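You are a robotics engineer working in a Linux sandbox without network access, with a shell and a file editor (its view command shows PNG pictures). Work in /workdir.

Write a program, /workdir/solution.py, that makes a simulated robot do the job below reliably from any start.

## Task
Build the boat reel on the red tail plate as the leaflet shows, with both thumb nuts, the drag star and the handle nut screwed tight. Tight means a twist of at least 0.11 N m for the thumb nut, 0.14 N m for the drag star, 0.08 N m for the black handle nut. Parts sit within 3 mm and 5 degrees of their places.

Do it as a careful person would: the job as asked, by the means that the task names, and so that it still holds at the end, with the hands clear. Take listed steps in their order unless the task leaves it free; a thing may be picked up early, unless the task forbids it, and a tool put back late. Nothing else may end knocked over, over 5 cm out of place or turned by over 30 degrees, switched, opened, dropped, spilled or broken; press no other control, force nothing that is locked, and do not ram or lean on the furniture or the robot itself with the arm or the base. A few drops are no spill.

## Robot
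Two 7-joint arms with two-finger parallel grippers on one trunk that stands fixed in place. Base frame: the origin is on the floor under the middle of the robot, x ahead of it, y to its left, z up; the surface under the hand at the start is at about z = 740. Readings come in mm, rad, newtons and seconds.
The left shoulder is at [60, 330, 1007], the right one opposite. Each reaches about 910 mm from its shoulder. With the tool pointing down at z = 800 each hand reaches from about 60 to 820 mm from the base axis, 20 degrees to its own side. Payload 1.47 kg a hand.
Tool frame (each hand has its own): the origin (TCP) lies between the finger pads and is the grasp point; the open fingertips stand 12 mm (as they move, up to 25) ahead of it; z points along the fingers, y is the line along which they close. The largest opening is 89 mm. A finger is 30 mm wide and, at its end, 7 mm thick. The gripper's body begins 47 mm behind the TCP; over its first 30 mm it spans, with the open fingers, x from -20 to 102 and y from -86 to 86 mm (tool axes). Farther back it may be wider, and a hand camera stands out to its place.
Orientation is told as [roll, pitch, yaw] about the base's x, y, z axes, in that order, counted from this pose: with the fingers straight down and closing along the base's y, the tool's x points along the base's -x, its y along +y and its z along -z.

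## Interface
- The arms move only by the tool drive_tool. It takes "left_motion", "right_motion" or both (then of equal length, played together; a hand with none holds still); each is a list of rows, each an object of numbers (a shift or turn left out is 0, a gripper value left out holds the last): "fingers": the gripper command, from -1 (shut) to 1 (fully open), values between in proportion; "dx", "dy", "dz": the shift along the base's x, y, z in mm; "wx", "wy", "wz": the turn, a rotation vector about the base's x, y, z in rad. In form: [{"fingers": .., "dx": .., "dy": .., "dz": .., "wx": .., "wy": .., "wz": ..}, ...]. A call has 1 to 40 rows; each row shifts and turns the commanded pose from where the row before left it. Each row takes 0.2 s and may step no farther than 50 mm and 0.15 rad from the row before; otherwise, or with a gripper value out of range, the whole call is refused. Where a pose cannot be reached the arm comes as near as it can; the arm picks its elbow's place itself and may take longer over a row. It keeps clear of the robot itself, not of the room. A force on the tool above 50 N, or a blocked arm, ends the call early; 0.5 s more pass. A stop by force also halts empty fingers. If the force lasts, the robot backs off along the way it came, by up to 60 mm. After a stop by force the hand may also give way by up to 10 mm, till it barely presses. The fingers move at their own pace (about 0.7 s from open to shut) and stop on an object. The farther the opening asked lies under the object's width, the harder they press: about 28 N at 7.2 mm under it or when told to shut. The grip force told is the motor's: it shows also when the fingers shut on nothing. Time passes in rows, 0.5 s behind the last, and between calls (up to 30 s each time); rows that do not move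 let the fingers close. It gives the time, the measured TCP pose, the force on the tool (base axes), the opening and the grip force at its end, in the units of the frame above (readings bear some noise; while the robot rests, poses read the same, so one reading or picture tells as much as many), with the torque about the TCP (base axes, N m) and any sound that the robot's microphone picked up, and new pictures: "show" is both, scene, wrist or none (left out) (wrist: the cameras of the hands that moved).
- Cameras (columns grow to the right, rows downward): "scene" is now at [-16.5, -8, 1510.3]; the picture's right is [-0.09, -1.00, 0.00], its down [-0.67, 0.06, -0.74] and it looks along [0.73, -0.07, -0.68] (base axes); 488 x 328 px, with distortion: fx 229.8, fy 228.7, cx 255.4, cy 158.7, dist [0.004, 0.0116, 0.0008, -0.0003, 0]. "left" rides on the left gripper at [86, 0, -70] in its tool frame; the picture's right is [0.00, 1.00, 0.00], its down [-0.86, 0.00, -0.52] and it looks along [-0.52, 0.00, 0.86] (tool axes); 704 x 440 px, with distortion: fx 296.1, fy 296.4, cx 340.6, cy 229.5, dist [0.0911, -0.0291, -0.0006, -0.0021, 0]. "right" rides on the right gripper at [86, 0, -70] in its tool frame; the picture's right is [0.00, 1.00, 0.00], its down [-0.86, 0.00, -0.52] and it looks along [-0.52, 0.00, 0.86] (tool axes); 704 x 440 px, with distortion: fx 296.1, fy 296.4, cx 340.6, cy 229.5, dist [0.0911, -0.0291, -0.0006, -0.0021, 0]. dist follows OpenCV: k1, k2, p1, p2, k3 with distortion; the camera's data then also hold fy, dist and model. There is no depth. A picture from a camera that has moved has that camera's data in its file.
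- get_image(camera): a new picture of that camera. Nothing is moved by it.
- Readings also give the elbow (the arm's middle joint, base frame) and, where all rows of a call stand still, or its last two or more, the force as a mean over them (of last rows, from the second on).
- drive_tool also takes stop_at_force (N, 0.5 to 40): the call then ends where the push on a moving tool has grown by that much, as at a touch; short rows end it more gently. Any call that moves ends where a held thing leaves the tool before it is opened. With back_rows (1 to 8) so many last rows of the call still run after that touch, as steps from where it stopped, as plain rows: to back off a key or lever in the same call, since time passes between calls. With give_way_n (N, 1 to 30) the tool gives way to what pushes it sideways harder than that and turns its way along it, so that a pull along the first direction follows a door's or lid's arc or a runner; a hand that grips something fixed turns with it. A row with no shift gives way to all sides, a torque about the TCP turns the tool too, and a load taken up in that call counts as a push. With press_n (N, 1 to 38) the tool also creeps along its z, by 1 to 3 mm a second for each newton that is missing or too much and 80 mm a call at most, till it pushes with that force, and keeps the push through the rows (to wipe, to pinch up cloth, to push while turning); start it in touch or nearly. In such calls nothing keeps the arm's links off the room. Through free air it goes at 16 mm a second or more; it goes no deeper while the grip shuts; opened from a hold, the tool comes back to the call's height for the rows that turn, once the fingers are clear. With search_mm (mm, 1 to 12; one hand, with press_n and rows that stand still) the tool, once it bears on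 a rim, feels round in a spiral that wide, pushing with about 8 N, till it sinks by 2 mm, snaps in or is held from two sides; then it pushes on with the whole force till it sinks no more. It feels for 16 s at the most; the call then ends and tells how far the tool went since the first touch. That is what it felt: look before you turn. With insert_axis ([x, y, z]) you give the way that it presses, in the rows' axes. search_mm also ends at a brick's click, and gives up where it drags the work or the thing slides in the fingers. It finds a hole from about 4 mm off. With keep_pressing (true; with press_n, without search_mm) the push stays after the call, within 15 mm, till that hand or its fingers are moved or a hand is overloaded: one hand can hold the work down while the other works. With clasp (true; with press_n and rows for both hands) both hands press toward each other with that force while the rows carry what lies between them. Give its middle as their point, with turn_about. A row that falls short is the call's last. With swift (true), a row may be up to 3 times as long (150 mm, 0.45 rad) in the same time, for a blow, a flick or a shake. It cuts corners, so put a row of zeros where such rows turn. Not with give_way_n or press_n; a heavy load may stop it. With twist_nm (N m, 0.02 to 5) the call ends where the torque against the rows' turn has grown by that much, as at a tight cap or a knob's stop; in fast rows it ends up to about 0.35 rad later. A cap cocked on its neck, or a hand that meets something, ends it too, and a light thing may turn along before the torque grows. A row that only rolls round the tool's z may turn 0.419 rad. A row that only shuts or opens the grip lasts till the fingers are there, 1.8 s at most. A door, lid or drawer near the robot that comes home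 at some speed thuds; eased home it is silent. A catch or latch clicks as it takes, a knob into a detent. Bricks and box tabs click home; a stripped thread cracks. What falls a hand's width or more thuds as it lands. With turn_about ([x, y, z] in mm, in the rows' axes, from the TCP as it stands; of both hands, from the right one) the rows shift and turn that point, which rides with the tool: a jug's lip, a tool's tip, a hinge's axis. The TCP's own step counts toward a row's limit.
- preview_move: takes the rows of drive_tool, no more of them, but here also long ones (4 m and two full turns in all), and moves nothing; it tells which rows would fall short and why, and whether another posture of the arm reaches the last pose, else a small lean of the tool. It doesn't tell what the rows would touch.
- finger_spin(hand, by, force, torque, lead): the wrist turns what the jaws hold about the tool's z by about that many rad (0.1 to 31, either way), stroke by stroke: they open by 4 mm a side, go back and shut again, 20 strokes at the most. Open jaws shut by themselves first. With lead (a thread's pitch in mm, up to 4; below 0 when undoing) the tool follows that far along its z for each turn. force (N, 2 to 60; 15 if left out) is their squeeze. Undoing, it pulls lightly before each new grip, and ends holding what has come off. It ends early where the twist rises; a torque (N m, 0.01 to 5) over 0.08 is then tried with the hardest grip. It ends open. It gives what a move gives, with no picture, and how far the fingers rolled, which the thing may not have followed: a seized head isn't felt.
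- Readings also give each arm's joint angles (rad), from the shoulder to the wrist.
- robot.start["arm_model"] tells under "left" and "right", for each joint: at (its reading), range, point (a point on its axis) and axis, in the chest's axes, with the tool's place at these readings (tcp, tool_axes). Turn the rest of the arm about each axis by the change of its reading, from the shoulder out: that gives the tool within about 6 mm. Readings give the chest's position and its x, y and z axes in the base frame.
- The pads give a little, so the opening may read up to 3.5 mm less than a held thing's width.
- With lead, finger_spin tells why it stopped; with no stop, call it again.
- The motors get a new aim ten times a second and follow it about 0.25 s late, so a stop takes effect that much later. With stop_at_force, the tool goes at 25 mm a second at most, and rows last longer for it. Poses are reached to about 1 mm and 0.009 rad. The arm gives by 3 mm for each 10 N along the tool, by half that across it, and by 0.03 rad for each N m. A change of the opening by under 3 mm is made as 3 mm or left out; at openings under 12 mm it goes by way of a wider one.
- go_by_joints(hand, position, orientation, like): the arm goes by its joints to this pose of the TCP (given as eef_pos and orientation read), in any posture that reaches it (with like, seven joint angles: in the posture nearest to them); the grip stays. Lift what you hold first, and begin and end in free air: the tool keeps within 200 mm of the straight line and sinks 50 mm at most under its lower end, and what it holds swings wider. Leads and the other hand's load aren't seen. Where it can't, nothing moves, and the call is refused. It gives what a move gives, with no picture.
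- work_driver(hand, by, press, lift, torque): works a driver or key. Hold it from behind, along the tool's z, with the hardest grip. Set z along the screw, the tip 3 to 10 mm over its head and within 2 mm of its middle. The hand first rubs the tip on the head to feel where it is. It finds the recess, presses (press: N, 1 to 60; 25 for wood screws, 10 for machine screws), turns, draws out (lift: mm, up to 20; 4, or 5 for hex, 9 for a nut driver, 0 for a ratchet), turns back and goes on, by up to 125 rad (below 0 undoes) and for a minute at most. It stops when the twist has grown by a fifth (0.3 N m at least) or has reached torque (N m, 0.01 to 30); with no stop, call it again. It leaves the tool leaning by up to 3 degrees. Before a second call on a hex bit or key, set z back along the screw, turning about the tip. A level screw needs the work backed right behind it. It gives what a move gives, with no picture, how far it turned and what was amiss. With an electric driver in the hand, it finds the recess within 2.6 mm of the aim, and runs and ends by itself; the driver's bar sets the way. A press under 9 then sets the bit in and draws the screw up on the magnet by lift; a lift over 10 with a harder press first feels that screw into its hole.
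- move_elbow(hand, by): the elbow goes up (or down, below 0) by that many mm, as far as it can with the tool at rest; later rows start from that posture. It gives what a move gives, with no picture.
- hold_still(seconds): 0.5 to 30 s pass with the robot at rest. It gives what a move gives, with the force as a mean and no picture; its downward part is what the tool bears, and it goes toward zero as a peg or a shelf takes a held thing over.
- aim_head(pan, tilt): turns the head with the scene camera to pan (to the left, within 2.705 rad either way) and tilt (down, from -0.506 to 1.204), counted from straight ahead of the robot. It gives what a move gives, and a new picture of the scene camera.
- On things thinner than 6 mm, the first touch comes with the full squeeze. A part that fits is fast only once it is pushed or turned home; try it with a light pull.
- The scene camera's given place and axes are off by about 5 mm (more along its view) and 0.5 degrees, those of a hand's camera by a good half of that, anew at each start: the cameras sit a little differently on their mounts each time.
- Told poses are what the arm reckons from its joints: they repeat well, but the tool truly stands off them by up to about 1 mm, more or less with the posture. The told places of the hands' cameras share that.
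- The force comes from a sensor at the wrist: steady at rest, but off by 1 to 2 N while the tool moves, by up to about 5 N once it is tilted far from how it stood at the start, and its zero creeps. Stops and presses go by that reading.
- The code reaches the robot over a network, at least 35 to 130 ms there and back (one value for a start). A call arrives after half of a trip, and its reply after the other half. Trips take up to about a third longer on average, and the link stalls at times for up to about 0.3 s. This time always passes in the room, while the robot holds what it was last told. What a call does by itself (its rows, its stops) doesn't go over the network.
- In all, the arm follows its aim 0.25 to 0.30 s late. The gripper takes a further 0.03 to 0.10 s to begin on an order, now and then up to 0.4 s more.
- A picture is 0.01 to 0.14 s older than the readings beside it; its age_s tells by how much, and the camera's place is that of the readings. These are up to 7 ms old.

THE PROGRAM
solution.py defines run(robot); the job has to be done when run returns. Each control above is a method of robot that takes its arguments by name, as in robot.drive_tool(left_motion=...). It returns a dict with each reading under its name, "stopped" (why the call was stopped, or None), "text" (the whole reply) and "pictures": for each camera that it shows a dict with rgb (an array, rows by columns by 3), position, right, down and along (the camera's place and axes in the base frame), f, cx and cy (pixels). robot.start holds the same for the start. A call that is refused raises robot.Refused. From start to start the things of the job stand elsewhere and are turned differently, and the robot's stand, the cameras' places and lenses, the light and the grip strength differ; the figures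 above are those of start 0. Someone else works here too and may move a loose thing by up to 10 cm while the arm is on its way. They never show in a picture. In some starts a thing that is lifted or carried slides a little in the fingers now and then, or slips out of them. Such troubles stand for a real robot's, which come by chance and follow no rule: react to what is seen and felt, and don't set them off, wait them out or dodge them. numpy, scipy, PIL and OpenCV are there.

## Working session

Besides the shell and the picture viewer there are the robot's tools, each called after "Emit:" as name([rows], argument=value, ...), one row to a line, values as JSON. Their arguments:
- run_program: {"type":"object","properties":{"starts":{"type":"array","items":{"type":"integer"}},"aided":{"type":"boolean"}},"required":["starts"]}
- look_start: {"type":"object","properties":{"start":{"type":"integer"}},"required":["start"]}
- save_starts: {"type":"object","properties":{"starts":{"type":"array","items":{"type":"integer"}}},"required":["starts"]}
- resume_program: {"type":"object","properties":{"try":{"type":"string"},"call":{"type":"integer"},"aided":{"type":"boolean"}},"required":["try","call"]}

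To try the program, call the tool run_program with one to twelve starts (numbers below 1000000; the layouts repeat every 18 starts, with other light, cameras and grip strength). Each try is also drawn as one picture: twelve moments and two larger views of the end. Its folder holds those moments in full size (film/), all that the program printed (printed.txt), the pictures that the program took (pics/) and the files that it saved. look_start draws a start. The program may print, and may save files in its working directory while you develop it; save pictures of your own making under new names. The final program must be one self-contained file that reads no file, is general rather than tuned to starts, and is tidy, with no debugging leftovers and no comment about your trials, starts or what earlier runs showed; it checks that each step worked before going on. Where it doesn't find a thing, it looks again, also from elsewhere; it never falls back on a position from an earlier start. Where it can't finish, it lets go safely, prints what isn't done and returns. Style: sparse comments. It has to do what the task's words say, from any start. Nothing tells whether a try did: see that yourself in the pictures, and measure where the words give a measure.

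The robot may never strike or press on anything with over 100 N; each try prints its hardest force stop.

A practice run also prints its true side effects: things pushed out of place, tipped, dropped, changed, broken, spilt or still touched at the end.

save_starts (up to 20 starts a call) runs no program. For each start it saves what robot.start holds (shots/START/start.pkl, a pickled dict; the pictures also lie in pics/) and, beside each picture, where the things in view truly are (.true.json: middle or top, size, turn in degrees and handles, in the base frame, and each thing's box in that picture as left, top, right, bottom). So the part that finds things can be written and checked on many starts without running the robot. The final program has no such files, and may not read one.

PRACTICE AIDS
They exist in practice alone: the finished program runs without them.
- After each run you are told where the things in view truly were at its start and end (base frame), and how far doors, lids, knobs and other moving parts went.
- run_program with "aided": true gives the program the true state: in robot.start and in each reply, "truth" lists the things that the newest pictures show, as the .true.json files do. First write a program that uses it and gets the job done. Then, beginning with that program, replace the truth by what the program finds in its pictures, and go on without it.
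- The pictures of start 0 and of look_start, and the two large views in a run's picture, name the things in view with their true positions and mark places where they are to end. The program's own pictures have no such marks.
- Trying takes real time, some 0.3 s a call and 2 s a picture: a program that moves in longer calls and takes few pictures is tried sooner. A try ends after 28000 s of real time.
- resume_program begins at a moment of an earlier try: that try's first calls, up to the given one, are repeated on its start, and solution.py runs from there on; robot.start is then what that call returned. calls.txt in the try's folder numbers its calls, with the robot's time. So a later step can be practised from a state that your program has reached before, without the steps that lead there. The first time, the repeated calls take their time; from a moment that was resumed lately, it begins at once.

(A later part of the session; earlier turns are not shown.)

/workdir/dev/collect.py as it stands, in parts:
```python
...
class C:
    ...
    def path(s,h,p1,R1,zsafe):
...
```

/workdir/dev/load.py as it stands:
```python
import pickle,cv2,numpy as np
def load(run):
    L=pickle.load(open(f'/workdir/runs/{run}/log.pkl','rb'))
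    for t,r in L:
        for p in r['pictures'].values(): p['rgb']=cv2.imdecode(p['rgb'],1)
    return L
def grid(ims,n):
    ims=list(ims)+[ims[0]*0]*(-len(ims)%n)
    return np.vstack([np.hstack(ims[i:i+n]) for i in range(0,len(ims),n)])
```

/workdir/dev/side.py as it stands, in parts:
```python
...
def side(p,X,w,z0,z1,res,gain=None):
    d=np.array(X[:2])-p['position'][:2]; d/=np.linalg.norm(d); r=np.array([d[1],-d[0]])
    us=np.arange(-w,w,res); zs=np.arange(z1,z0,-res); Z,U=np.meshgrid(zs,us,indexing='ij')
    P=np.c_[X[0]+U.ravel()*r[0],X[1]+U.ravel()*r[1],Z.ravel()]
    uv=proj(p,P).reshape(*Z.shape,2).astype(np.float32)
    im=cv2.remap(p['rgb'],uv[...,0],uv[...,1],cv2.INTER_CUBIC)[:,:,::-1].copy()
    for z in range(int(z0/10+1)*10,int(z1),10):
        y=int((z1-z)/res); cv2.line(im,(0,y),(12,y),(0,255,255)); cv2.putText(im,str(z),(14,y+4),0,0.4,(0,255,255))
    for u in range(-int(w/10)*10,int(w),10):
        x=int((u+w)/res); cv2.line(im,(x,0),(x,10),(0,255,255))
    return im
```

View /workdir/v/a.png

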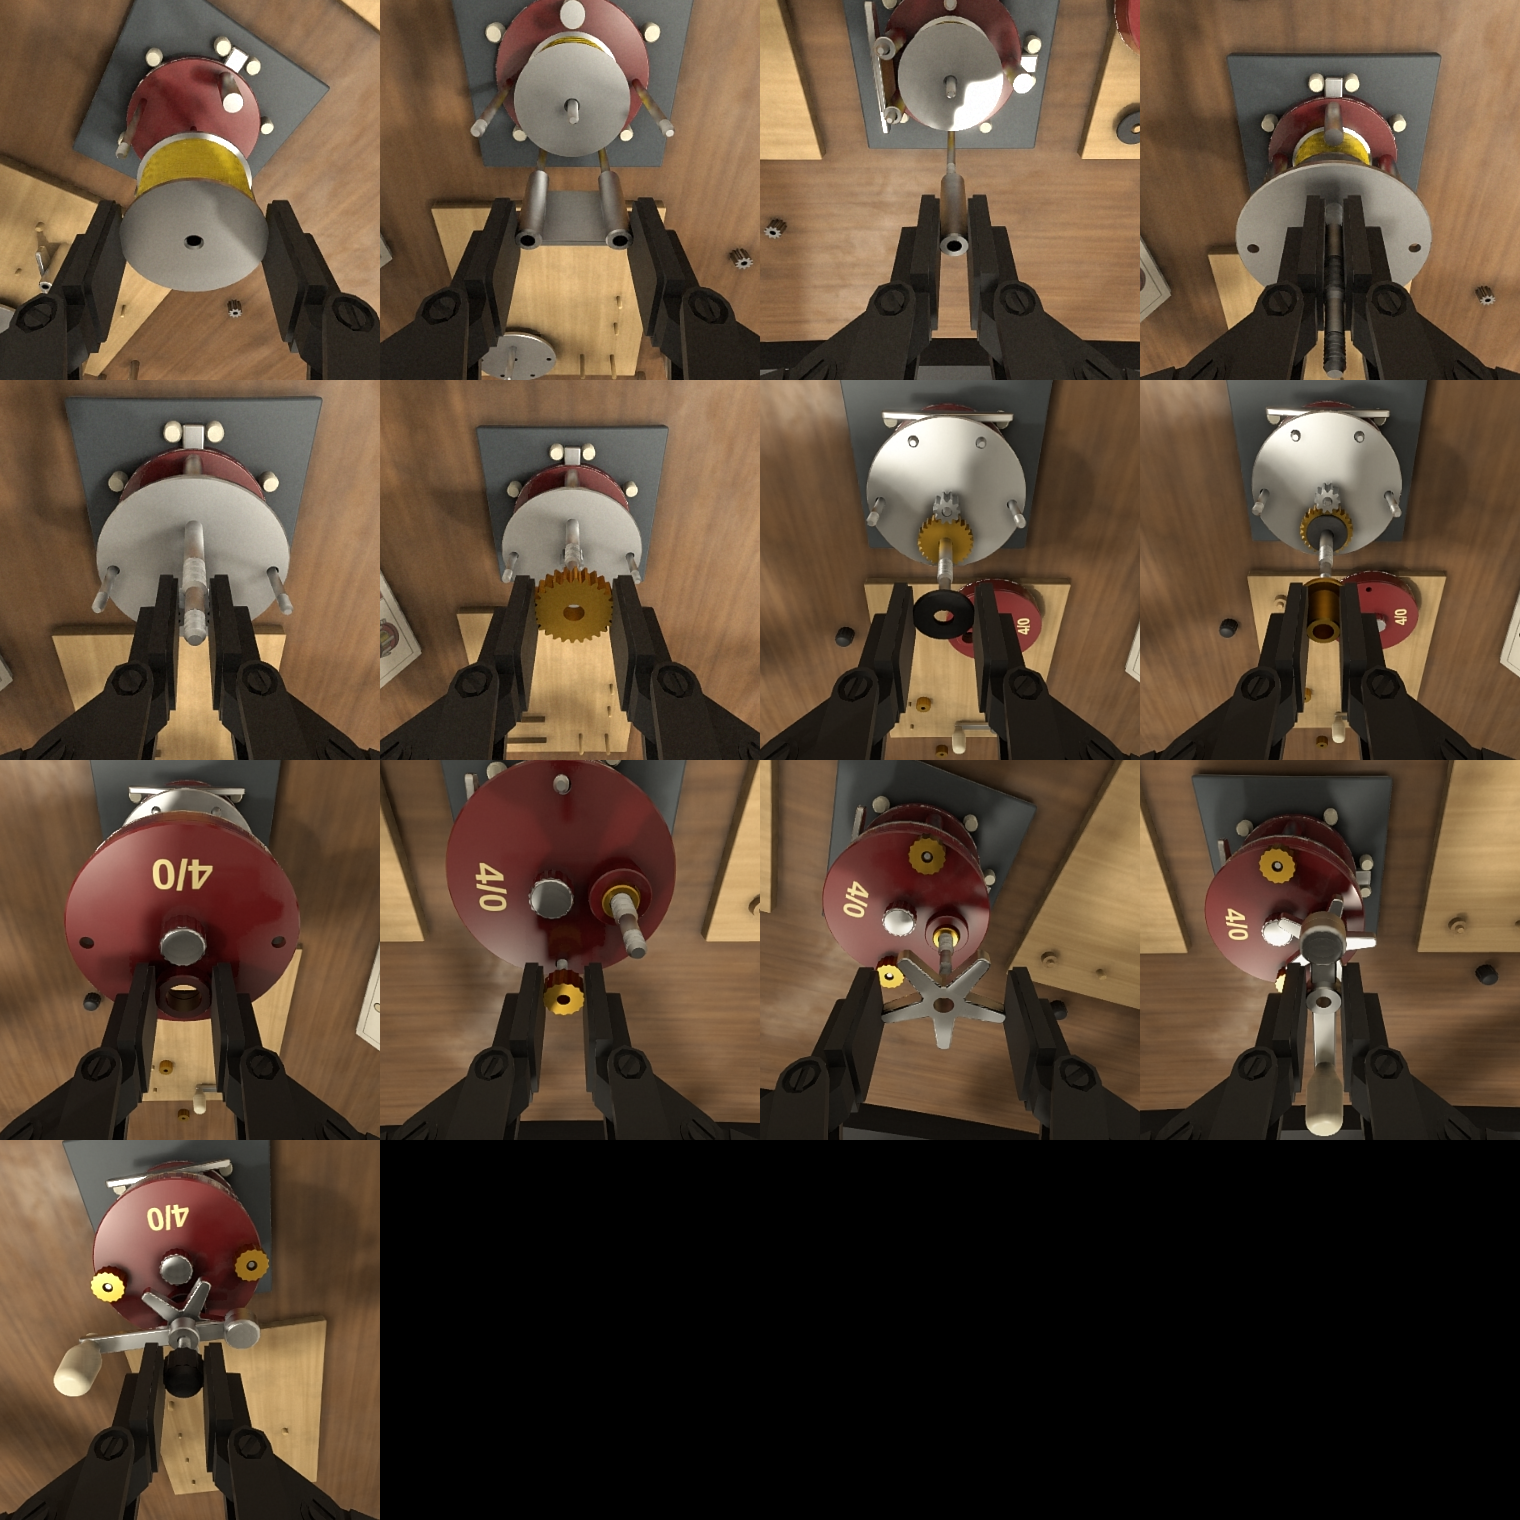

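```bash
cd /workdir
mkdir -p src; cat > src/a_geometry.py <<'E'
"""Builds the boat reel on its tail plate with two arms, guided by the hand cameras and by touch."""
import itertools

import cv2
import numpy as np
from numpy import pi
from numpy.linalg import inv, norm
from scipy import ndimage
from scipy.spatial.transform import Rotation

TABLE = 740.0
BOARD = 12.0
UP = np.array([0.0, 0.0, 1.0])


# ---------------------------------------------------------------- poses

def pose(place=(0, 0, 0), axes=np.eye(3)):
    T = np.eye(4)
    T[:3, :3], T[:3, 3] = axes, place
    return T


def shift(x=0.0, y=0.0, z=0.0):
    return pose((x, y, z))


def turn(x=0.0, y=0.0, z=0.0):
    return pose(axes=cv2.Rodrigues(np.array([x, y, z], float))[0])


def apply(T, points):
    return np.asarray(points) @ T[:3, :3].T + T[:3, 3]


def turn_of(T):
    return Rotation.from_matrix(T[:3, :3]).as_rotvec()


def twist_of(T):
    return np.r_[T[:3, 3], turn_of(T)]


def from_twist(twist):
    return shift(*twist[:3]) @ turn(*twist[3:])


def about(point, T):
    return shift(*point) @ T @ shift(*-np.asarray(point))


def yaw_of(T):
    return np.arctan2(T[1, 0], T[0, 0])


def tilt_of(T):
    return np.arccos(np.clip(T[2, 2], -1, 1))


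def wrap(angle):
    return (angle + pi) % (2 * pi) - pi


def unit(v):
    return v / np.maximum(norm(v, axis=-1, keepdims=True), 1e-9)


# ---------------------------------------------------------------- shapes

STEEL, BRASS, BLACK, RED, YELLOW, CREAM, SLATE, PINE, WALNUT, HOLE = range(10)


class Prism:
    """A convex outline (anticlockwise) drawn out from z0 to z1."""

    def __init__(self, outline, z0, z1, colour, T=np.eye(4)):
        a = np.array(outline, float)
        b = np.roll(a, -1, 0)
        n = len(a)
        along = np.c_[unit(b - a), np.zeros(n)]
        out = np.cross(along, UP)
        heights = np.linspace(z0, z1, int((z1 - z0) / 2) + 3)[1:-1]
        edges, skin = [], []
        for i in range(n):
            length = norm(b[i] - a[i])
            count = max(1, round(length / 2))
            for u in (np.arange(count) + 0.5) / count:
                x, y = a[i] + u * (b[i] - a[i])
                edges += [[(x, y, z0), along[i], out[i], -UP], [(x, y, z1), along[i], out[i], UP]]
                skin += [[x, y, z, *out[i], length / count * (z1 - z0) / len(heights)] for z in heights]
            edges += [[(*a[i], z), UP, out[i - 1], out[i]] for z in heights]
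        step = np.clip(np.ptp(a, axis=0).min() / 6, 1, 3)
        grid = np.mgrid[a[:, 0].min() + step / 2:a[:, 0].max():step, a[:, 1].min() + step / 2:a[:, 1].max():step]
        grid = grid.reshape(2, -1).T
        limits = (out[:, :2] * a).sum(1)
        for x, y in grid[(grid @ out[:, :2].T < limits).all(1)]:
            skin += [[x, y, z0, 0, 0, -1, step ** 2], [x, y, z1, 0, 0, 1, step ** 2]]
        R = T[:3, :3]
        skin = np.array(skin)
        self.colour = colour
        self.corners = apply(T, np.r_[np.c_[a, np.full(n, z0)], np.c_[a, np.full(n, z1)]])
        self.normals = np.r_[out, [UP, -UP]] @ R.T
        self.limits = np.r_[limits, z1, -z0] + self.normals @ T[:3, 3]
        self.edges = np.array(edges) @ R.T
        self.edges[:, 0] += T[:3, 3]
        self.skin = np.c_[apply(T, skin[:, :3]), skin[:, 3:6] @ R.T, skin[:, 6]]

    def holds(self, points):
        return (points @ self.normals.T < self.limits).all(1)


def rod(x, y, diameter, z0, z1, colour):
    n = 2 * int(7 + diameter / 4)
    angles = np.arange(n) * 2 * pi / n
    radius = diameter / (1 + np.cos(pi / n))
    return Prism(np.c_[x + radius * np.cos(angles), y + radius * np.sin(angles)], z0, z1, colour)


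def bore(x, y, diameter, z0, z1):
    return rod(x, y, diameter, z0 - 0.05, z1 + 0.05, HOLE)


def block(x0, x1, y0, y1, z0, z1, colour):
    return Prism([(x0, y0), (x1, y0), (x1, y1), (x0, y1)], z0, z1, colour)


class Shape:
    """A union of prisms, with samples of its edges (point, direction, two face normals) and of its skin."""

    def __init__(self, *prisms):
        self.prisms = prisms
        self.normals = np.concatenate([p.normals for p in prisms]).astype(np.float32)
        self.limits = np.concatenate([p.limits for p in prisms]).astype(np.float32)
        self.firsts = np.cumsum([0] + [len(p.limits) for p in prisms[:-1]])
        self.colours = np.array([p.colour for p in prisms])
        self.corners = np.concatenate([p.corners for p in prisms if p.colour != HOLE])
        self.centre = (self.corners.min(0) + self.corners.max(0)) / 2
        self.radius = norm(self.corners - self.centre, axis=1).max()
        edges, skin, owners = [], [], []
        for i, p in enumerate(prisms):
            e, s = p.edges, p.skin
            across = 0.2 * (e[:, 2] - e[:, 3])
            for q in prisms:
                if q is not p:
                    buried = q.holds(e[:, 0] + 0.02 * (e[:, 2] + e[:, 3]))
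                    if q.colour == p.colour:
                        buried |= q.holds(e[:, 0] + across) | q.holds(e[:, 0] - across)
                    e, across = e[~buried], across[~buried]
                    s = s[~q.holds(s[:, :3] + (0.02 if prisms.index(q) > i else -0.02) * s[:, 3:6])]
            edges.append(e)
            owners.append(np.full(len(e), i))
            skin.append(np.c_[s, np.full(len(s), p.colour)])
        self.edges, self.owners, self.skin = np.concatenate(edges), np.concatenate(owners), np.concatenate(skin)
        self.points = np.r_[self.skin[:, :3], self.edges[:, 0]]

    def cast(self, T, eye, rays):
        """Where each ray (as a share of its length) first meets the shape, and the colour there."""
        depth, colour = np.full(len(rays), np.inf), np.full(len(rays), -1)
        eye, rays = apply(inv(T), eye), rays @ T[:3, :3]
        near = norm(np.cross(unit(rays), self.centre - eye), axis=1) < self.radius
        if near.any():
            rate = self.normals @ rays[near].T.astype(np.float32) + np.float32(1e-9)
            t = (self.limits - self.normals @ eye.astype(np.float32))[:, None] / rate
            enter = np.maximum.reduceat(np.where(rate < 0, t, -np.inf), self.firsts)
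            leave = np.minimum.reduceat(np.where(rate > 0, t, np.inf), self.firsts)
            enter[(enter > leave) | (enter < 0)] = np.inf
            depth[near], colour[near] = enter.min(0), self.colours[enter.argmin(0)]
        return depth, np.where(np.isinf(depth), -1, colour)
E
cat > src/b_models.py <<'E'

# ---------------------------------------------------------------- the kit, in mm, each part as it sits in the reel

STUDS = [(-39.0, 0.0), (39.0, 0.0)]
FOOT_RODS = [(-18.0, 35.0), (18.0, 35.0)]
SHAFT = (0.0, -22.5)

JIG = Shape(block(-70, 70, -70, 70, 0, 12, SLATE),
            *[rod(s * x, y, 9, 12, 22, CREAM) for x, y in [(37, 37.5), (45, -26), (11.5, -55)] for s in (-1, 1)])
TAIL = Shape(rod(0, 0, 94, 0, 14, RED), block(-6, 6, -59, -46, 2, 8, STEEL), rod(0, -41, 12, 14, 58, STEEL),
             rod(0, 0, 4.3, 14, 76, STEEL), *[rod(*p, 4.5, 14, 90, STEEL) for p in STUDS],
             *[rod(*p, 4.3, 14, 65, STEEL) for p in FOOT_RODS])
SPOOL = Shape(rod(0, 0, 58, 0, 2, STEEL), rod(0, 0, 50, 2, 40, YELLOW), rod(0, 0, 58, 40, 42, STEEL),
              bore(0, 0, 5.5, 0, 42))
FOOT = Shape(rod(-18, 0, 10.6, 0, 44, STEEL), rod(18, 0, 10.6, 0, 44, STEEL), block(-17, 17, 4, 8.5, 4, 40, STEEL),
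             Prism([(-38, 17), (-14, 12), (14, 12), (38, 17), (38, 27), (14, 32), (-14, 32), (-38, 27)],
                   -11.5, -8.5, STEEL, turn(x=pi / 2)), bore(-18, 0, 5.5, 0, 44), bore(18, 0, 5.5, 0, 44))
PILLAR = Shape(rod(0, 0, 12, 0, 44, STEEL), bore(0, 0, 5.5, 0, 44))
BRIDGE = Shape(rod(0, 0, 94, 0, 4, STEEL), rod(*SHAFT, 7.5, 4, 48, STEEL), rod(*SHAFT, 5.5, 48, 69, STEEL),
               *[bore(*p, 5.2, 0, 4) for p in [(0, 0)] + STUDS + FOOT_RODS])
PINION = Shape(rod(0, 0, 12, 0, 12, STEEL), bore(0, 0, 4.8, 0, 12))
GEAR = Shape(rod(0, 0, 30.5, 0, 8, BRASS), bore(0, 0, 8, 0, 8))
WASHER = Shape(rod(0, 0, 27, 0, 3, BLACK), bore(0, 0, 8, 0, 3))
SPACER = Shape(rod(0, 0, 24, 0, 2, BRASS), rod(0, 0, 14, 2, 21, BRASS), bore(0, 0, 8, 0, 21))
COVER = Shape(rod(0, 0, 94, 0, 20, RED), rod(*SHAFT, 24, 20, 29, RED), rod(0, 0, 16, 20, 30, STEEL),
              bore(*SHAFT, 15, 0, 29), *[bore(*p, 5.2, 0, 20) for p in STUDS])
THUMB_NUT = Shape(rod(0, 0, 17.5, 0, 9.5, BRASS), bore(0, 0, 5.2, 0, 9.5))
STAR = Shape(*[Prism([(0, -5.3), (27.5, -2.7), (27.5, 2.7), (0, 5.3)], 0, 9, STEEL, turn(z=0.4 * pi * k))
               for k in range(5)], rod(0, 0, 18, 0, 9, STEEL), bore(0, 0, 8, 0, 9))
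CRANK = Shape(rod(0, 0, 16, 0, 11, STEEL), rod(28, 0, 18, 0, 11, STEEL), block(-55, 28, -5.2, 5.2, 0, 4, STEEL),
              rod(-51, 0, 17, 6, 34, CREAM), bore(0, 0, 6, 0, 11))
CAP_NUT = Shape(rod(0, 0, 17.5, 0, 15, BLACK), bore(0, 0, 6, 0, 5))
PLANK = Shape(block(-100, 100, -135, 135, 0, BOARD, PINE))
E
cat > src/c_vision.py <<'E'

# ---------------------------------------------------------------- seeing

def tip_of(opening):
    """How far the fingertips stand ahead of the TCP."""
    return np.interp(opening, [0, 13, 21.4, 34.3, 43.9, 56.1, 66.7, 77.9, 88.8],
                     [24.3, 25, 25, 24.5, 23.6, 21.8, 19.4, 16.2, 12.3])


FINGER = Shape(block(-15, 15, 0, 7, -40, 0, BLACK), block(-11, 11, 7, 13.5, -42, -6, BLACK),
               block(-19, 19, 2, 24, -56, -36, BLACK), block(-19, 19, 10, 50, -80, -46, BLACK))


def fingers_at(tool, opening):
    return [(FINGER, tool @ turn(z=a) @ shift(0, opening / 2, tip_of(opening))) for a in (0, pi)]


class Camera:
    """A hand camera: straightens its pictures and keeps the correction to its told place."""

    def __init__(self, picture):
        self.size = picture["rgb"].shape[1::-1]
        self.told_focal = np.array([picture["f"], picture["fy"]])
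        self.middle = np.array([picture["cx"], picture["cy"]])
        K = np.array([[picture["f"], 0, picture["cx"]], [0, picture["fy"], picture["cy"]], [0, 0, 1]])
        self.maps = cv2.initUndistortRectifyMap(K, np.array(picture["dist"]), None, K, self.size, cv2.CV_32FC1)
        self.valid = cv2.erode(cv2.remap(np.ones(self.size[::-1], np.uint8), *self.maps, cv2.INTER_NEAREST),
                               np.ones((7, 7)), borderValue=0) > 0
        self.fix = np.zeros(7)


class View:
    def __init__(self, camera, picture, tool, opening):
        self.camera, self.tool, self.fingers = camera, tool, fingers_at(tool, opening)
        self.rgb = cv2.remap(picture["rgb"], *camera.maps, cv2.INTER_CUBIC, borderMode=cv2.BORDER_REPLICATE)
        self.told = pose(picture["position"], np.array([picture["right"], picture["down"], picture["along"]]).T)
        self.tones = cv2.GaussianBlur(np.log(self.rgb.astype(np.float32) + 25), None, 0.6)
        self.place()

    def place(self):
        self.pose = self.told @ from_twist(self.camera.fix[:6])
        self.eye = self.pose[:3, 3]
        self.focal = self.camera.told_focal * (1 + self.camera.fix[6])

    def project(self, points):
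        c = (points - self.eye) @ self.pose[:3, :3]
        return c[..., :2] / np.maximum(c[..., 2:], 1) * self.focal + self.camera.middle

    def rays(self, pixels):
        return np.c_[(pixels - self.camera.middle) / self.focal, np.ones(len(pixels))] @ self.pose[:3, :3].T

    def shows(self, points, blockers=()):
        u, v = np.clip(self.project(points), 0, np.array(self.camera.size) - 1).astype(int).T
        seen = self.camera.valid[v, u]
        for shape, T in [*self.fingers, *blockers]:
            rays = points[seen] - self.eye
            seen[seen] = shape.cast(T, self.eye, rays)[0] > 1 - 0.7 / norm(rays, axis=1)
        return seen


def sample(image, pixels):
    return cv2.remap(image, pixels.astype(np.float32), None, cv2.INTER_LINEAR, borderMode=cv2.BORDER_REPLICATE)


class Trace:
    """The visible edges of a shape in one view, with the picture's contrast along a short line across each."""

    def __init__(self, view, shape, T, blockers, reach):
        eye = apply(inv(T), view.eye)
        point, along, n1, n2 = shape.edges.transpose(1, 0, 2)
        sight = unit(eye - point)
        f1, f2 = (n1 * sight).sum(1), (n2 * sight).sum(1)
        outline = (f1 > 0) != (f2 > 0)
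        chosen = np.flatnonzero(outline | (f1 > 0.1) & (f2 > 0.1) & ((n1 * n2).sum(1) < 0.5))
        chosen = chosen[::1 + len(chosen) // 400]
        points = apply(T, point[chosen])
        pixels = view.project(points)
        step = view.project(points + 0.1 * along[chosen] @ T[:3, :3].T) - pixels
        normals = unit(step[:, ::-1] * [1, -1])
        self.count = len(chosen)
        seen = view.shows(points, [(shape, T), *blockers])
        if seen.any():
            depth = (points[seen] - view.eye) @ view.pose[:3, 2]
            beside = [view.eye + view.rays(pixels[seen] + s * normals[seen]) * depth[:, None] for s in (-3, 3)]
            seen[seen] = view.shows(beside[0], blockers) & view.shows(beside[1], blockers)
        self.view, self.index = view, chosen[seen]
        self.points, self.pixels, self.normals = points[seen], pixels[seen], normals[seen]
        self.span = np.minimum(norm(step[seen], axis=1) * 20 / 3, 1)
        self.offsets = np.arange(-reach, reach + 0.1, 0.5)
        self.contrast = np.zeros((0, len(self.offsets)))
        if seen.any():
            lines = self.pixels[:, None] + np.arange(-reach - 0.5, reach + 0.6, 0.5)[:, None] * self.normals[:, None]
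            side = self.normals[:, None, ::-1] * [1, -1]
            tones = sum(sample(view.tones, lines + s * side) for s in (-1, 0, 1)) / 3
            change = tones[:, 2:] - tones[:, :-2]
            grey = change.mean(2, keepdims=True)
            self.contrast = np.sqrt(grey[..., 0] ** 2 + 4 * ((change - grey) ** 2).sum(2))

    def slopes(self, frame):
        """How far each edge moves in the picture per twist of the shape in this frame."""
        view = self.view
        c = (self.points - view.eye) @ view.pose[:3, :3]
        g = self.normals * view.focal / c[:, 2:]
        g = np.c_[g, -(g * c[:, :2]).sum(1) / c[:, 2]] @ view.pose[:3, :3].T @ frame[:3, :3]
        return np.c_[g, np.cross(apply(inv(frame), self.points), g)]

    def pull(self, moved, blur):
        """Where the nearby contrast draws each edge, and how much that is to be trusted."""
        power = self.contrast ** 2
        peak = np.zeros_like(power)
        peak[:, 1:-1] = power[:, 1:-1] * (power[:, 1:-1] >= np.maximum(power[:, 2:], power[:, :-2]))
        bend = np.zeros_like(power)
        bend[:, 1:-1] = (power[:, 2:] - power[:, :-2]) / (2 * power[:, 1:-1] - power[:, 2:] - power[:, :-2] + 1e-9) / 4
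        at = self.offsets + np.clip(bend, -0.25, 0.25)
        weight = peak / (peak + 0.012) * np.exp(-0.5 * ((at - moved[:, None]) / blur) ** 2)
        total = weight.sum(1)
        return (weight * at).sum(1) / (total + 1e-9), total / (total + 0.3) * self.span


def refine(shape, T, views, spread, blockers=(), reaches=(6, 3, 3), frame=None):
    """Moves a shape onto its edges in the views; spread is its uncertainty along and about the frame's axes."""
    if frame is None:
        frame = shift(*apply(T, shape.centre))
    local, prior = inv(frame) @ T, np.diag(1 / np.square(spread))
    for reach in reaches:
        traces = [t for t in (Trace(v, shape, frame @ local, blockers, reach + 2) for v in views) if len(t.index)]
        if not traces:
            break
        slopes = [t.slopes(frame) for t in traces]
        J = np.concatenate(slopes)
        so_far, step = twist_of(local @ inv(T) @ frame), np.zeros(6)
        for blur in np.linspace(reach / 2, max(reach / 4, 0.9), 5):
            target, weight = np.concatenate([t.pull(s @ step, blur) for t, s in zip(traces, slopes)], axis=1)
            weight *= 0.5
            step = np.linalg.solve(J.T @ (J * weight[:, None]) + prior, J.T @ (weight * target) - prior @ so_far)
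        local = from_twist(step) @ local
    return frame @ local


def calibrate(views, things):
    """Finds each camera's true seat from views of the same things, given as (shape, pose, spread)."""
    cameras = list(dict.fromkeys(v.camera for v in views))
    spread = np.r_[np.tile([3, 3, 3, 0.008, 0.008, 0.008, 0.01], len(cameras)), np.ravel([t[2] for t in things])]
    state = np.r_[np.ravel([c.fix for c in cameras]), np.zeros(6 * len(things))]
    first, prior = 7 * len(cameras), np.diag(spread ** -2.0)
    for reach in (14, 10, 7, 5, 3, 3, 0):
        poses = [T @ from_twist(x) for (_, T, _), x in zip(things, state[first:].reshape(-1, 6))]
        for camera, fix in zip(cameras, state[:first].reshape(-1, 7)):
            camera.fix = fix.copy()
        for view in views:
            view.place()
        if not reach:
            return poses
        placed = [(t[0], T) for t, T in zip(things, poses)]
        traces, slopes = [], []
        for view, (i, (shape, T)) in itertools.product(views, enumerate(placed)):
            trace = Trace(view, shape, T, placed[:i] + placed[i + 1:], reach + 2)
            J, k = np.zeros((len(trace.index), len(state))), 7 * cameras.index(view.camera)
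            J[:, k:k + 6] = -trace.slopes(view.pose)
            J[:, k + 6] = ((trace.pixels - view.camera.middle) * trace.normals).sum(1)
            J[:, first + 6 * i:first + 6 * i + 6] = trace.slopes(T)
            traces.append(trace)
            slopes.append(J)
        J, step = np.concatenate(slopes), np.zeros(len(state))
        for blur in np.linspace(reach / 2, max(reach / 4, 1.2), 6):
            target, weight = np.concatenate([t.pull(s @ step, blur) for t, s in zip(traces, slopes)], axis=1)
            weight *= 0.1
            step = np.linalg.solve(J.T @ (J * weight[:, None]) + prior, J.T @ (weight * target) - prior @ state)
        state += step
E
cat > dev/build.py <<'E'
import glob
def build(path='/workdir/dev/sol.py'):
    s='\n'.join(open(f).read() for f in sorted(glob.glob('/workdir/src/*.py')))
    open(path,'w').write(s); return s
if __name__=='__main__': build()
E
cat > dev/data.py <<'E'
import sys,pickle; sys.path.insert(0,'/workdir/dev')
import build; build.build()
from sol import *
from load import load,grid
from rec import stream
RUNS=['007_start%d'%s for s in (1,2,4,5,7,8,9,14,17)]+['006_start13']
def tool_of(r,h): return pose(r[h+'_eef_pos'],Rotation.from_euler('xyz',r[h+'_orientation']).as_matrix()@np.diag([-1.,1,-1]))
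def views_of(L,cams=None):
    cams=cams or {}; out=[]; last=None
    for tag,r in L:
        if 't' in r: last=r
        for h,p in r['pictures'].items():
            if h=='scene': continue
            if h not in cams: cams[h]=Camera(p)
            v=View(cams[h],p,tool_of(last,h),last[h+'_gripper_width']); v.tag=tag; v.hand=h; v.truth=r.get('truth',[]); v.r=last; out.append(v)
    return cams,out
def truths(V,name):
    for v in V:
        for t in v.truth:
            if name in t['name']: return t
def draw(v,items,X=None,w=None,out=440,dots=True):
    im=v.rgb[:,:,::-1]
    if X is None: c=np.array([352,220.]); s=1.; size=(704,440)
    else:
        c=v.project(np.array(X,float)); wp=w*v.focal[0]/((X-v.eye)@v.pose[:3,2]); s=out/2/wp; size=(out,out)
    M=np.array([[s,0,size[0]/2-s*c[0]],[0,s,size[1]/2-s*c[1]]]); im=cv2.warpAffine(im,M,size,flags=cv2.INTER_CUBIC)
    for i,(sh,T) in enumerate(items):
        t=Trace(v,sh,T,items[:i]+items[i+1:],2)
        for p in t.pixels@M[:,:2].T+M[:,2]: cv2.circle(im,tuple((p*16).astype(int)),14 if X is not None else 8,(0,255,0),-1,cv2.LINE_AA,4)
    return im
E
cat > /tmp/c.py <<'E'
import sys; sys.path.insert(0,'/workdir/dev')
import time; t0=time.time()
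from data import *
print('import',time.time()-t0)
np.set_printoptions(precision=2,suppress=True,linewidth=200)
run=sys.argv[1]
cams,V=views_of(load(run)); t=truths(V,'tail'); J=np.array([round(t['centre'][0]/10)*10,round((t['centre'][1]+6)/10)*10,740])
R=[v for v in V if v.tag=='reel']; t0=time.time()
P=calibrate(R,[(JIG,shift(*J),[3,3,1,.003,.003,.01]),(TAIL,shift(*J)@shift(z=12),[3,3,1,.003,.003,.03])])
print(time.time()-t0,[twist_of(p)-np.r_[J,0,0,0] for p in P])
for h,c in cams.items(): print(h,c.fix*[1,1,1,57.3,57.3,57.3,100])
cv2.imwrite('/workdir/v/a.png',grid([draw(v,[(JIG,P[0]),(TAIL,P[1])],J+[0,0,40],90,700) for v in R[0:8:2]],2))
E
python /tmp/c.py 007_start4
```

```text
import 0.6602516174316406
0.5433275699615479 [array([ 0.25,  0.58, -0.4 ,  0.  , -0.  ,  0.  ]), array([ 0.4 ,  0.69, 12.57,  0.  ,  0.  ,  0.  ])]
right [ 0.94 -1.25 -1.35 -0.03  0.   -0.06 -0.44]
left [ 1.51  0.38  0.18 -0.03  0.12  0.01 -0.24]
```

View /workdir/v/a.png

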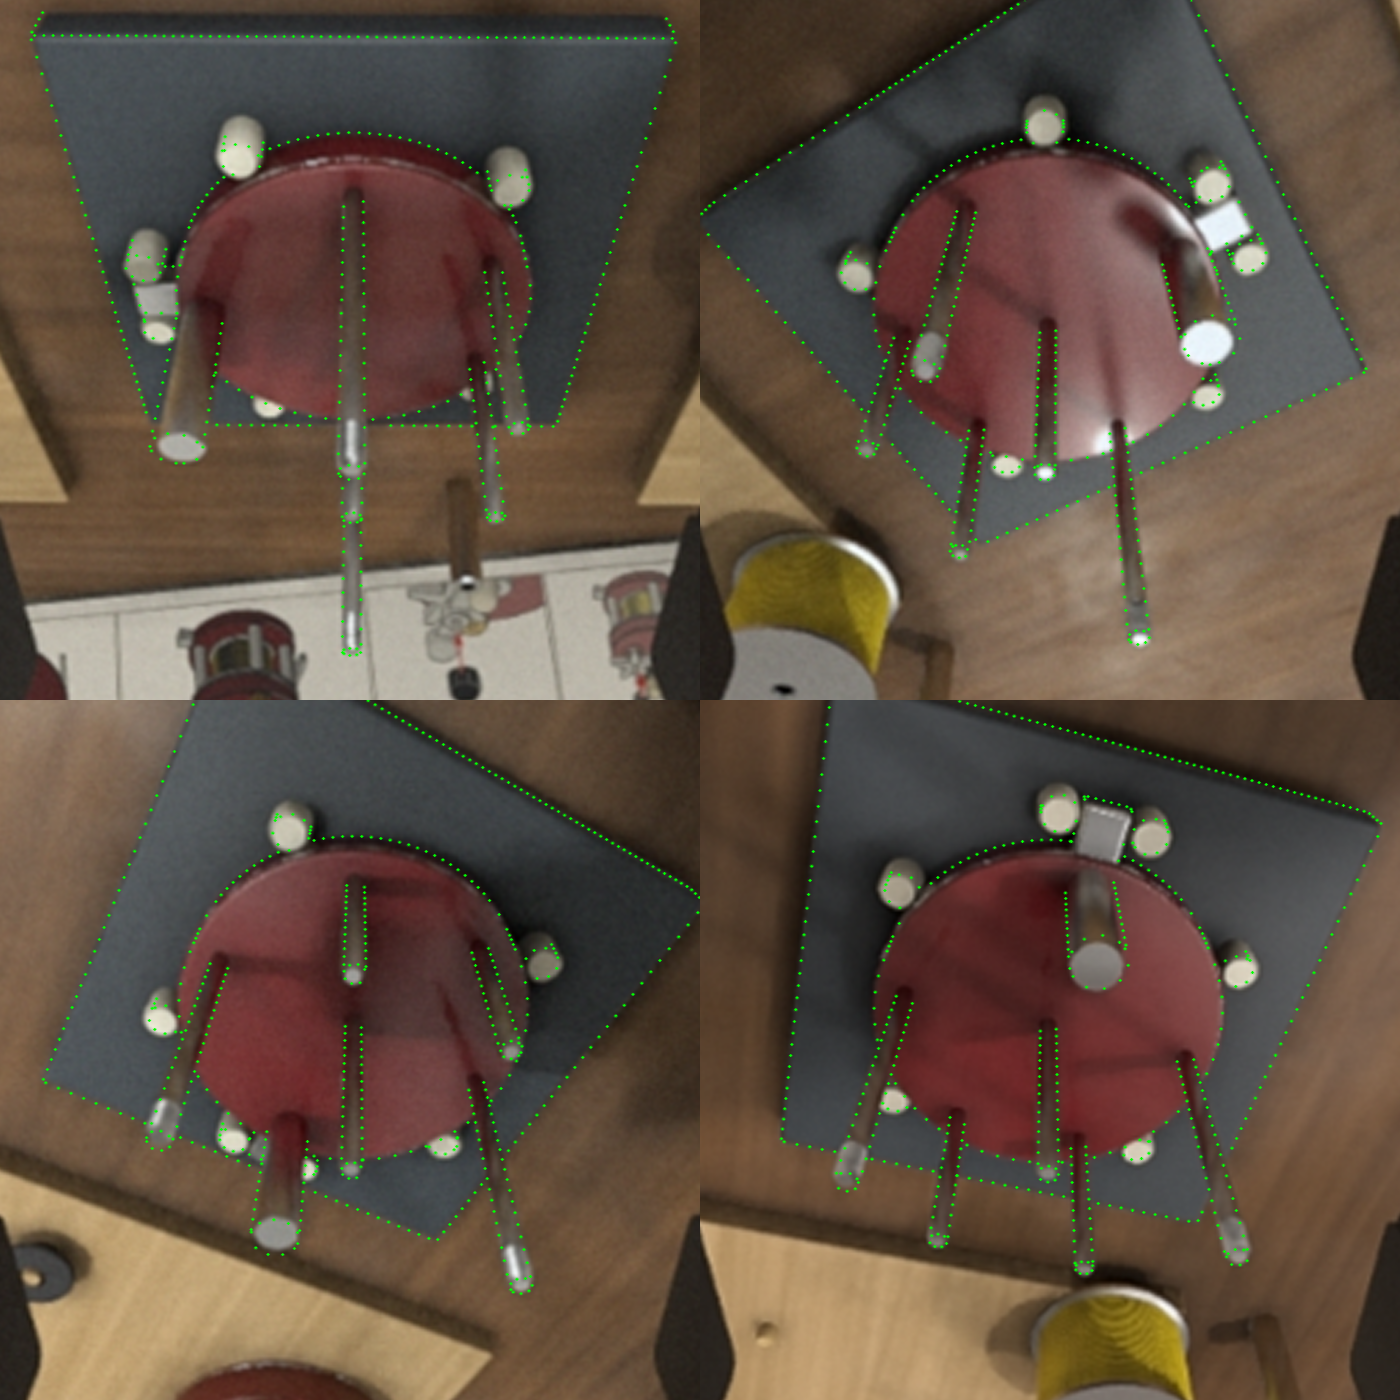

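```bash
cd /workdir; python - <<'E'
s=open('src/a_geometry.py').read()
s=s.replace("""        self.edges, self.owners, self.skin = np.concatenate(edges), np.concatenate(owners), np.concatenate(skin)
""","""        mix = np.random.default_rng(0).permutation
        order = mix(sum(map(len, edges)))
        self.edges, self.owners = np.concatenate(edges)[order], np.concatenate(owners)[order]
        self.skin = mix(np.concatenate(skin))
""")
open('src/a_geometry.py','w').write(s)
s=open('src/c_vision.py').read()
s=s.replace("chosen = chosen[::1 + len(chosen) // 400]","chosen = chosen[:500]")
open('src/c_vision.py','w').write(s)
E
cat > dev/dims.py <<'E'
from data import *
np.set_printoptions(precision=2,suppress=True,linewidth=200)
def basis(shape):
    """per edge sample: displacement for each of 6 params (x,y,grow x,grow y,z0,z1) of its prism"""
    e=shape.edges; D=np.zeros((len(e),6,3)); D[:,0,0]=1; D[:,1,1]=1
    for i,p in enumerate(shape.prisms):
        m=shape.owners==i; n=e[m,2].copy(); vert=np.abs(e[m,3,2])<0.5
        if len(p.limits)>12: D[m,2]=n
        else:
            c=p.corners.mean(0); h=np.ptp(p.corners,axis=0)/2; q=(e[m,0]-c)/h
            D[m,2,0]=q[:,0]; D[m,3,1]=q[:,1]
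        z0,z1=p.corners[:,2].min(),p.corners[:,2].max(); u=(e[m,0,2]-z0)/(z1-z0); D[m,4,2]=1-u; D[m,5,2]=u
    return D
def normal(views,things,free_cam,blockers=(),blur=1.2):
    """things: (shape,T,spread). Returns Schur-reduced H,g over the dims of all things."""
    cams=list(dict.fromkeys(v.camera for v in views)); nd=[6*len(t[0].prisms) for t in things]; off=np.cumsum([0]+nd); N=off[-1]
    sp=np.r_[np.tile([3,3,3,.008,.008,.008,.01] if free_cam else [1e-3]*3+[1e-6]*4,len(cams)),np.ravel([t[2] for t in things])]
    H=np.zeros((N+len(sp),)*2); g=np.zeros(len(H)); placed=[t[:2] for t in things]
    for v in views:
        for i,(sh,T) in enumerate(placed):
            t=Trace(v,sh,T,placed[:i]+placed[i+1:]+list(blockers),5)
            if not len(t.index): continue
            r,w=t.pull(np.zeros(len(t.index)),blur); J=np.zeros((len(r),len(H))); s=t.slopes(T); k=N+7*cams.index(v.camera)
            J[:,k:k+6]=-t.slopes(v.pose); J[:,k+6]=((t.pixels-v.camera.middle)*t.normals).sum(1); k=N+7*len(cams)+6*i; J[:,k:k+6]=s
            d=np.einsum('npk,nk->np',basis(sh)[t.index],s[:,:3])
            for p in range(6): J[np.arange(len(r)),off[i]+6*sh.owners[t.index]+p]=d[:,p]
            H+=J.T@(J*w[:,None]); g+=J.T@(w*r)
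    H[N:,N:]+=np.diag(sp**-2.)*4; X=np.linalg.solve(H[N:,N:],np.c_[H[N:,:N],g[N:]])
    return H[:N,:N]-H[:N,N:]@X[:,:N], g[:N]-H[:N,N:]@X[:,N]
def report(H,g,shapes):
    x=np.linalg.solve(H+np.eye(len(H))*8,g).reshape(-1,6); k=0
    for sh in shapes:
        for p in sh.prisms:
            lo,hi=p.corners.min(0),p.corners.max(0); c=(lo+hi)/2; d=x[k]; k+=1
            w=2*np.abs(p.limits[0]-p.normals[0]@c)*2/(1+1*np.cos(pi/(len(p.limits)-2)))/2*(1+np.cos(pi/(len(p.limits)-2)))/np.cos(pi/(len(p.limits)-2))/2
            size=('D %.1f%+.2f'%(hi[0]-lo[0],2*d[2])) if len(p.limits)>12 else 'X %.1f%+.2f Y %.1f%+.2f'%(hi[0]-lo[0],2*d[2],hi[1]-lo[1],2*d[3])
            print(' c%d x %.1f%+.2f y %.1f%+.2f %s z %.1f%+.2f..%.1f%+.2f'%(p.colour,c[0],d[0],c[1],d[1],size,lo[2],d[4],hi[2],d[5]))
def jig_of(V):
    t=truths(V,'tail'); return np.array([round(t['centre'][0]/10)*10,round((t['centre'][1]+6)/10)*10,740.])
def calib(V,tags=('reel',)):
    J=jig_of(V); R=[v for v in V if v.tag in tags]
    th=[(JIG,shift(*J),[3,3,.3,.003,.003,.01]),(TAIL,shift(*J)@shift(z=12),[3,3,.3,.003,.003,.03])]
    P=calibrate(R,th); return R,[(a[0],p,a[2]) for a,p in zip(th,P)],J
E
cat > /tmp/c.py <<'E'
import sys; sys.path.insert(0,'/workdir/dev')
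from dims import *
H=g=0
for run in RUNS:
    cams,V=views_of([x for x in load(run) if x[0] in('reel',)]); R,th,J=calib(V)
    print(run,(twist_of(th[0][1])-np.r_[J,0,0,0])[:3],(twist_of(th[1][1])-np.r_[J,0,0,0])[:3],*[c.fix*[1,1,1,57.3,57.3,57.3,100] for c in cams.values()])
    a,b=normal(R,th,True); H=H+a; g=g+b
report(H,g,[JIG,TAIL])
E
python /tmp/c.py
```

```text
007_start1 [-0.06 -0.16 -0.1 ] [-0.05 -0.07 12.1 ] [-0.87  0.14  5.01 -0.31  0.19 -0.29 -0.57] [ 0.27 -2.01 -0.89 -0.36  0.11 -0.43 -0.34]
007_start2 [-0.33  0.66 -0.21] [-0.35  0.58 12.06] [-1.27 -0.13  1.79 -0.12 -0.06 -0.   -0.35] [ 0.24 -0.49  0.72 -0.18  0.09  0.33 -0.59]
007_start4 [ 0.36  0.51 -0.02] [ 0.31  0.66 12.21] [ 1.47 -0.05  0.78 -0.16  0.13 -0.01 -0.48] [ 0.78 -1.18 -1.04 -0.05  0.05 -0.09 -0.53]
007_start5 [ 0.64 -0.69 -0.06] [ 0.38 -0.47 12.11] [-2.36  1.84 -2.29 -0.32  0.07 -0.19 -1.63] [-1.13  0.51 -4.1  -0.49 -0.05 -0.42 -0.62]
007_start7 [ 0.07  0.32 -0.42] [-0.03  0.49 11.92] [-0.39 -2.31 -0.56  0.06  0.22 -0.14 -1.41] [ 1.56 -1.31  3.77 -0.34  0.29 -0.19  0.65]
007_start8 [ 0.52  0.78 -0.2 ] [ 0.7   0.89 12.22] [-2.83  2.69  1.32 -0.44 -0.1   0.08 -0.27] [ 0.84 -0.03  7.53  0.16  0.12 -0.25 -0.21]
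007_start9 [ 0.26  1.05 -0.16] [ 0.31  1.21 12.08] [ 4.02  1.58 -1.94  0.09  0.16 -0.02 -0.55] [ 1.67 -0.35 -1.24 -0.17  0.04 -0.16 -0.22]
007_start14 [-0.83  0.9  -0.16] [-0.77  0.98 12.11] [-2.24 -2.71 -0.95 -0.24 -0.14  0.38 -0.39] [-1.3  -0.15  1.57 -0.44 -0.04  0.28 -0.28]
007_start17 [ 0.61  0.62 -0.04] [ 0.63  0.72 12.13] [ 0.63 -0.04  2.2  -0.16  0.03  0.31 -0.25] [-2.2  -2.84  1.69  0.15  0.08  0.06 -0.05]
006_start13 [-0.03  0.28 -0.11] [ 0.03  0.51 12.12] [ 0.32 -2.65 -1.41 -0.23 -0.31 -0.03  0.06] [ 1.13 -1.76 -0.49 -0.14 -0.22  0.78 -0.78]
 c6 x 0.0+0.15 y 0.0+0.06 X 140.0-0.39 Y 140.0-0.53 z 0.0+0.55..12.0-0.73
 c5 x -37.0-0.23 y 37.5-0.10 D 9.1+0.16 z 12.0+0.00..22.0+0.69
 c5 x 37.0+0.17 y 37.5-0.19 D 9.1+0.39 z 12.0+0.00..22.0+0.67
 c5 x -45.0-0.38 y -26.0-0.08 D 9.1+0.26 z 12.0-0.00..22.0+0.61
 c5 x 45.0+0.36 y -26.0-0.18 D 9.1+0.20 z 12.0+0.00..22.0+0.85
 c5 x -11.5-0.12 y -55.0+0.26 D 9.1+0.40 z 12.0-0.00..22.0+0.42
 c5 x 11.5-0.01 y -55.0+0.22 D 9.1+0.25 z 12.0+0.00..22.0+0.61
 c3 x 0.0+0.04 y 0.0-0.04 D 94.1+0.10 z 0.0+2.21..14.0-0.48
 c0 x 0.0+0.02 y -52.5+0.12 X 12.0-0.20 Y 13.0-0.24 z 2.0-0.13..8.0+0.76
 c0 x 0.0+0.09 y -41.0+0.58 D 12.1-0.57 z 14.0+0.00..58.0-0.42
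 c0 x 0.0+0.01 y 0.0-0.09 D 4.3-0.02 z 14.0+0.00..76.0-0.34
 c0 x -39.0-0.09 y 0.0-0.09 D 4.5-0.04 z 14.0+0.00..90.0-0.54
 c0 x 39.0+0.06 y 0.0-0.03 D 4.5-0.04 z 14.0+0.00..90.0-0.56
 c0 x -18.0-0.11 y 35.0-0.23 D 4.3+0.05 z 14.0+0.00..65.0+0.08
 c0 x 18.0-0.01 y 35.0-0.22 D 4.3+0.04 z 14.0+0.00..65.0+0.08
```

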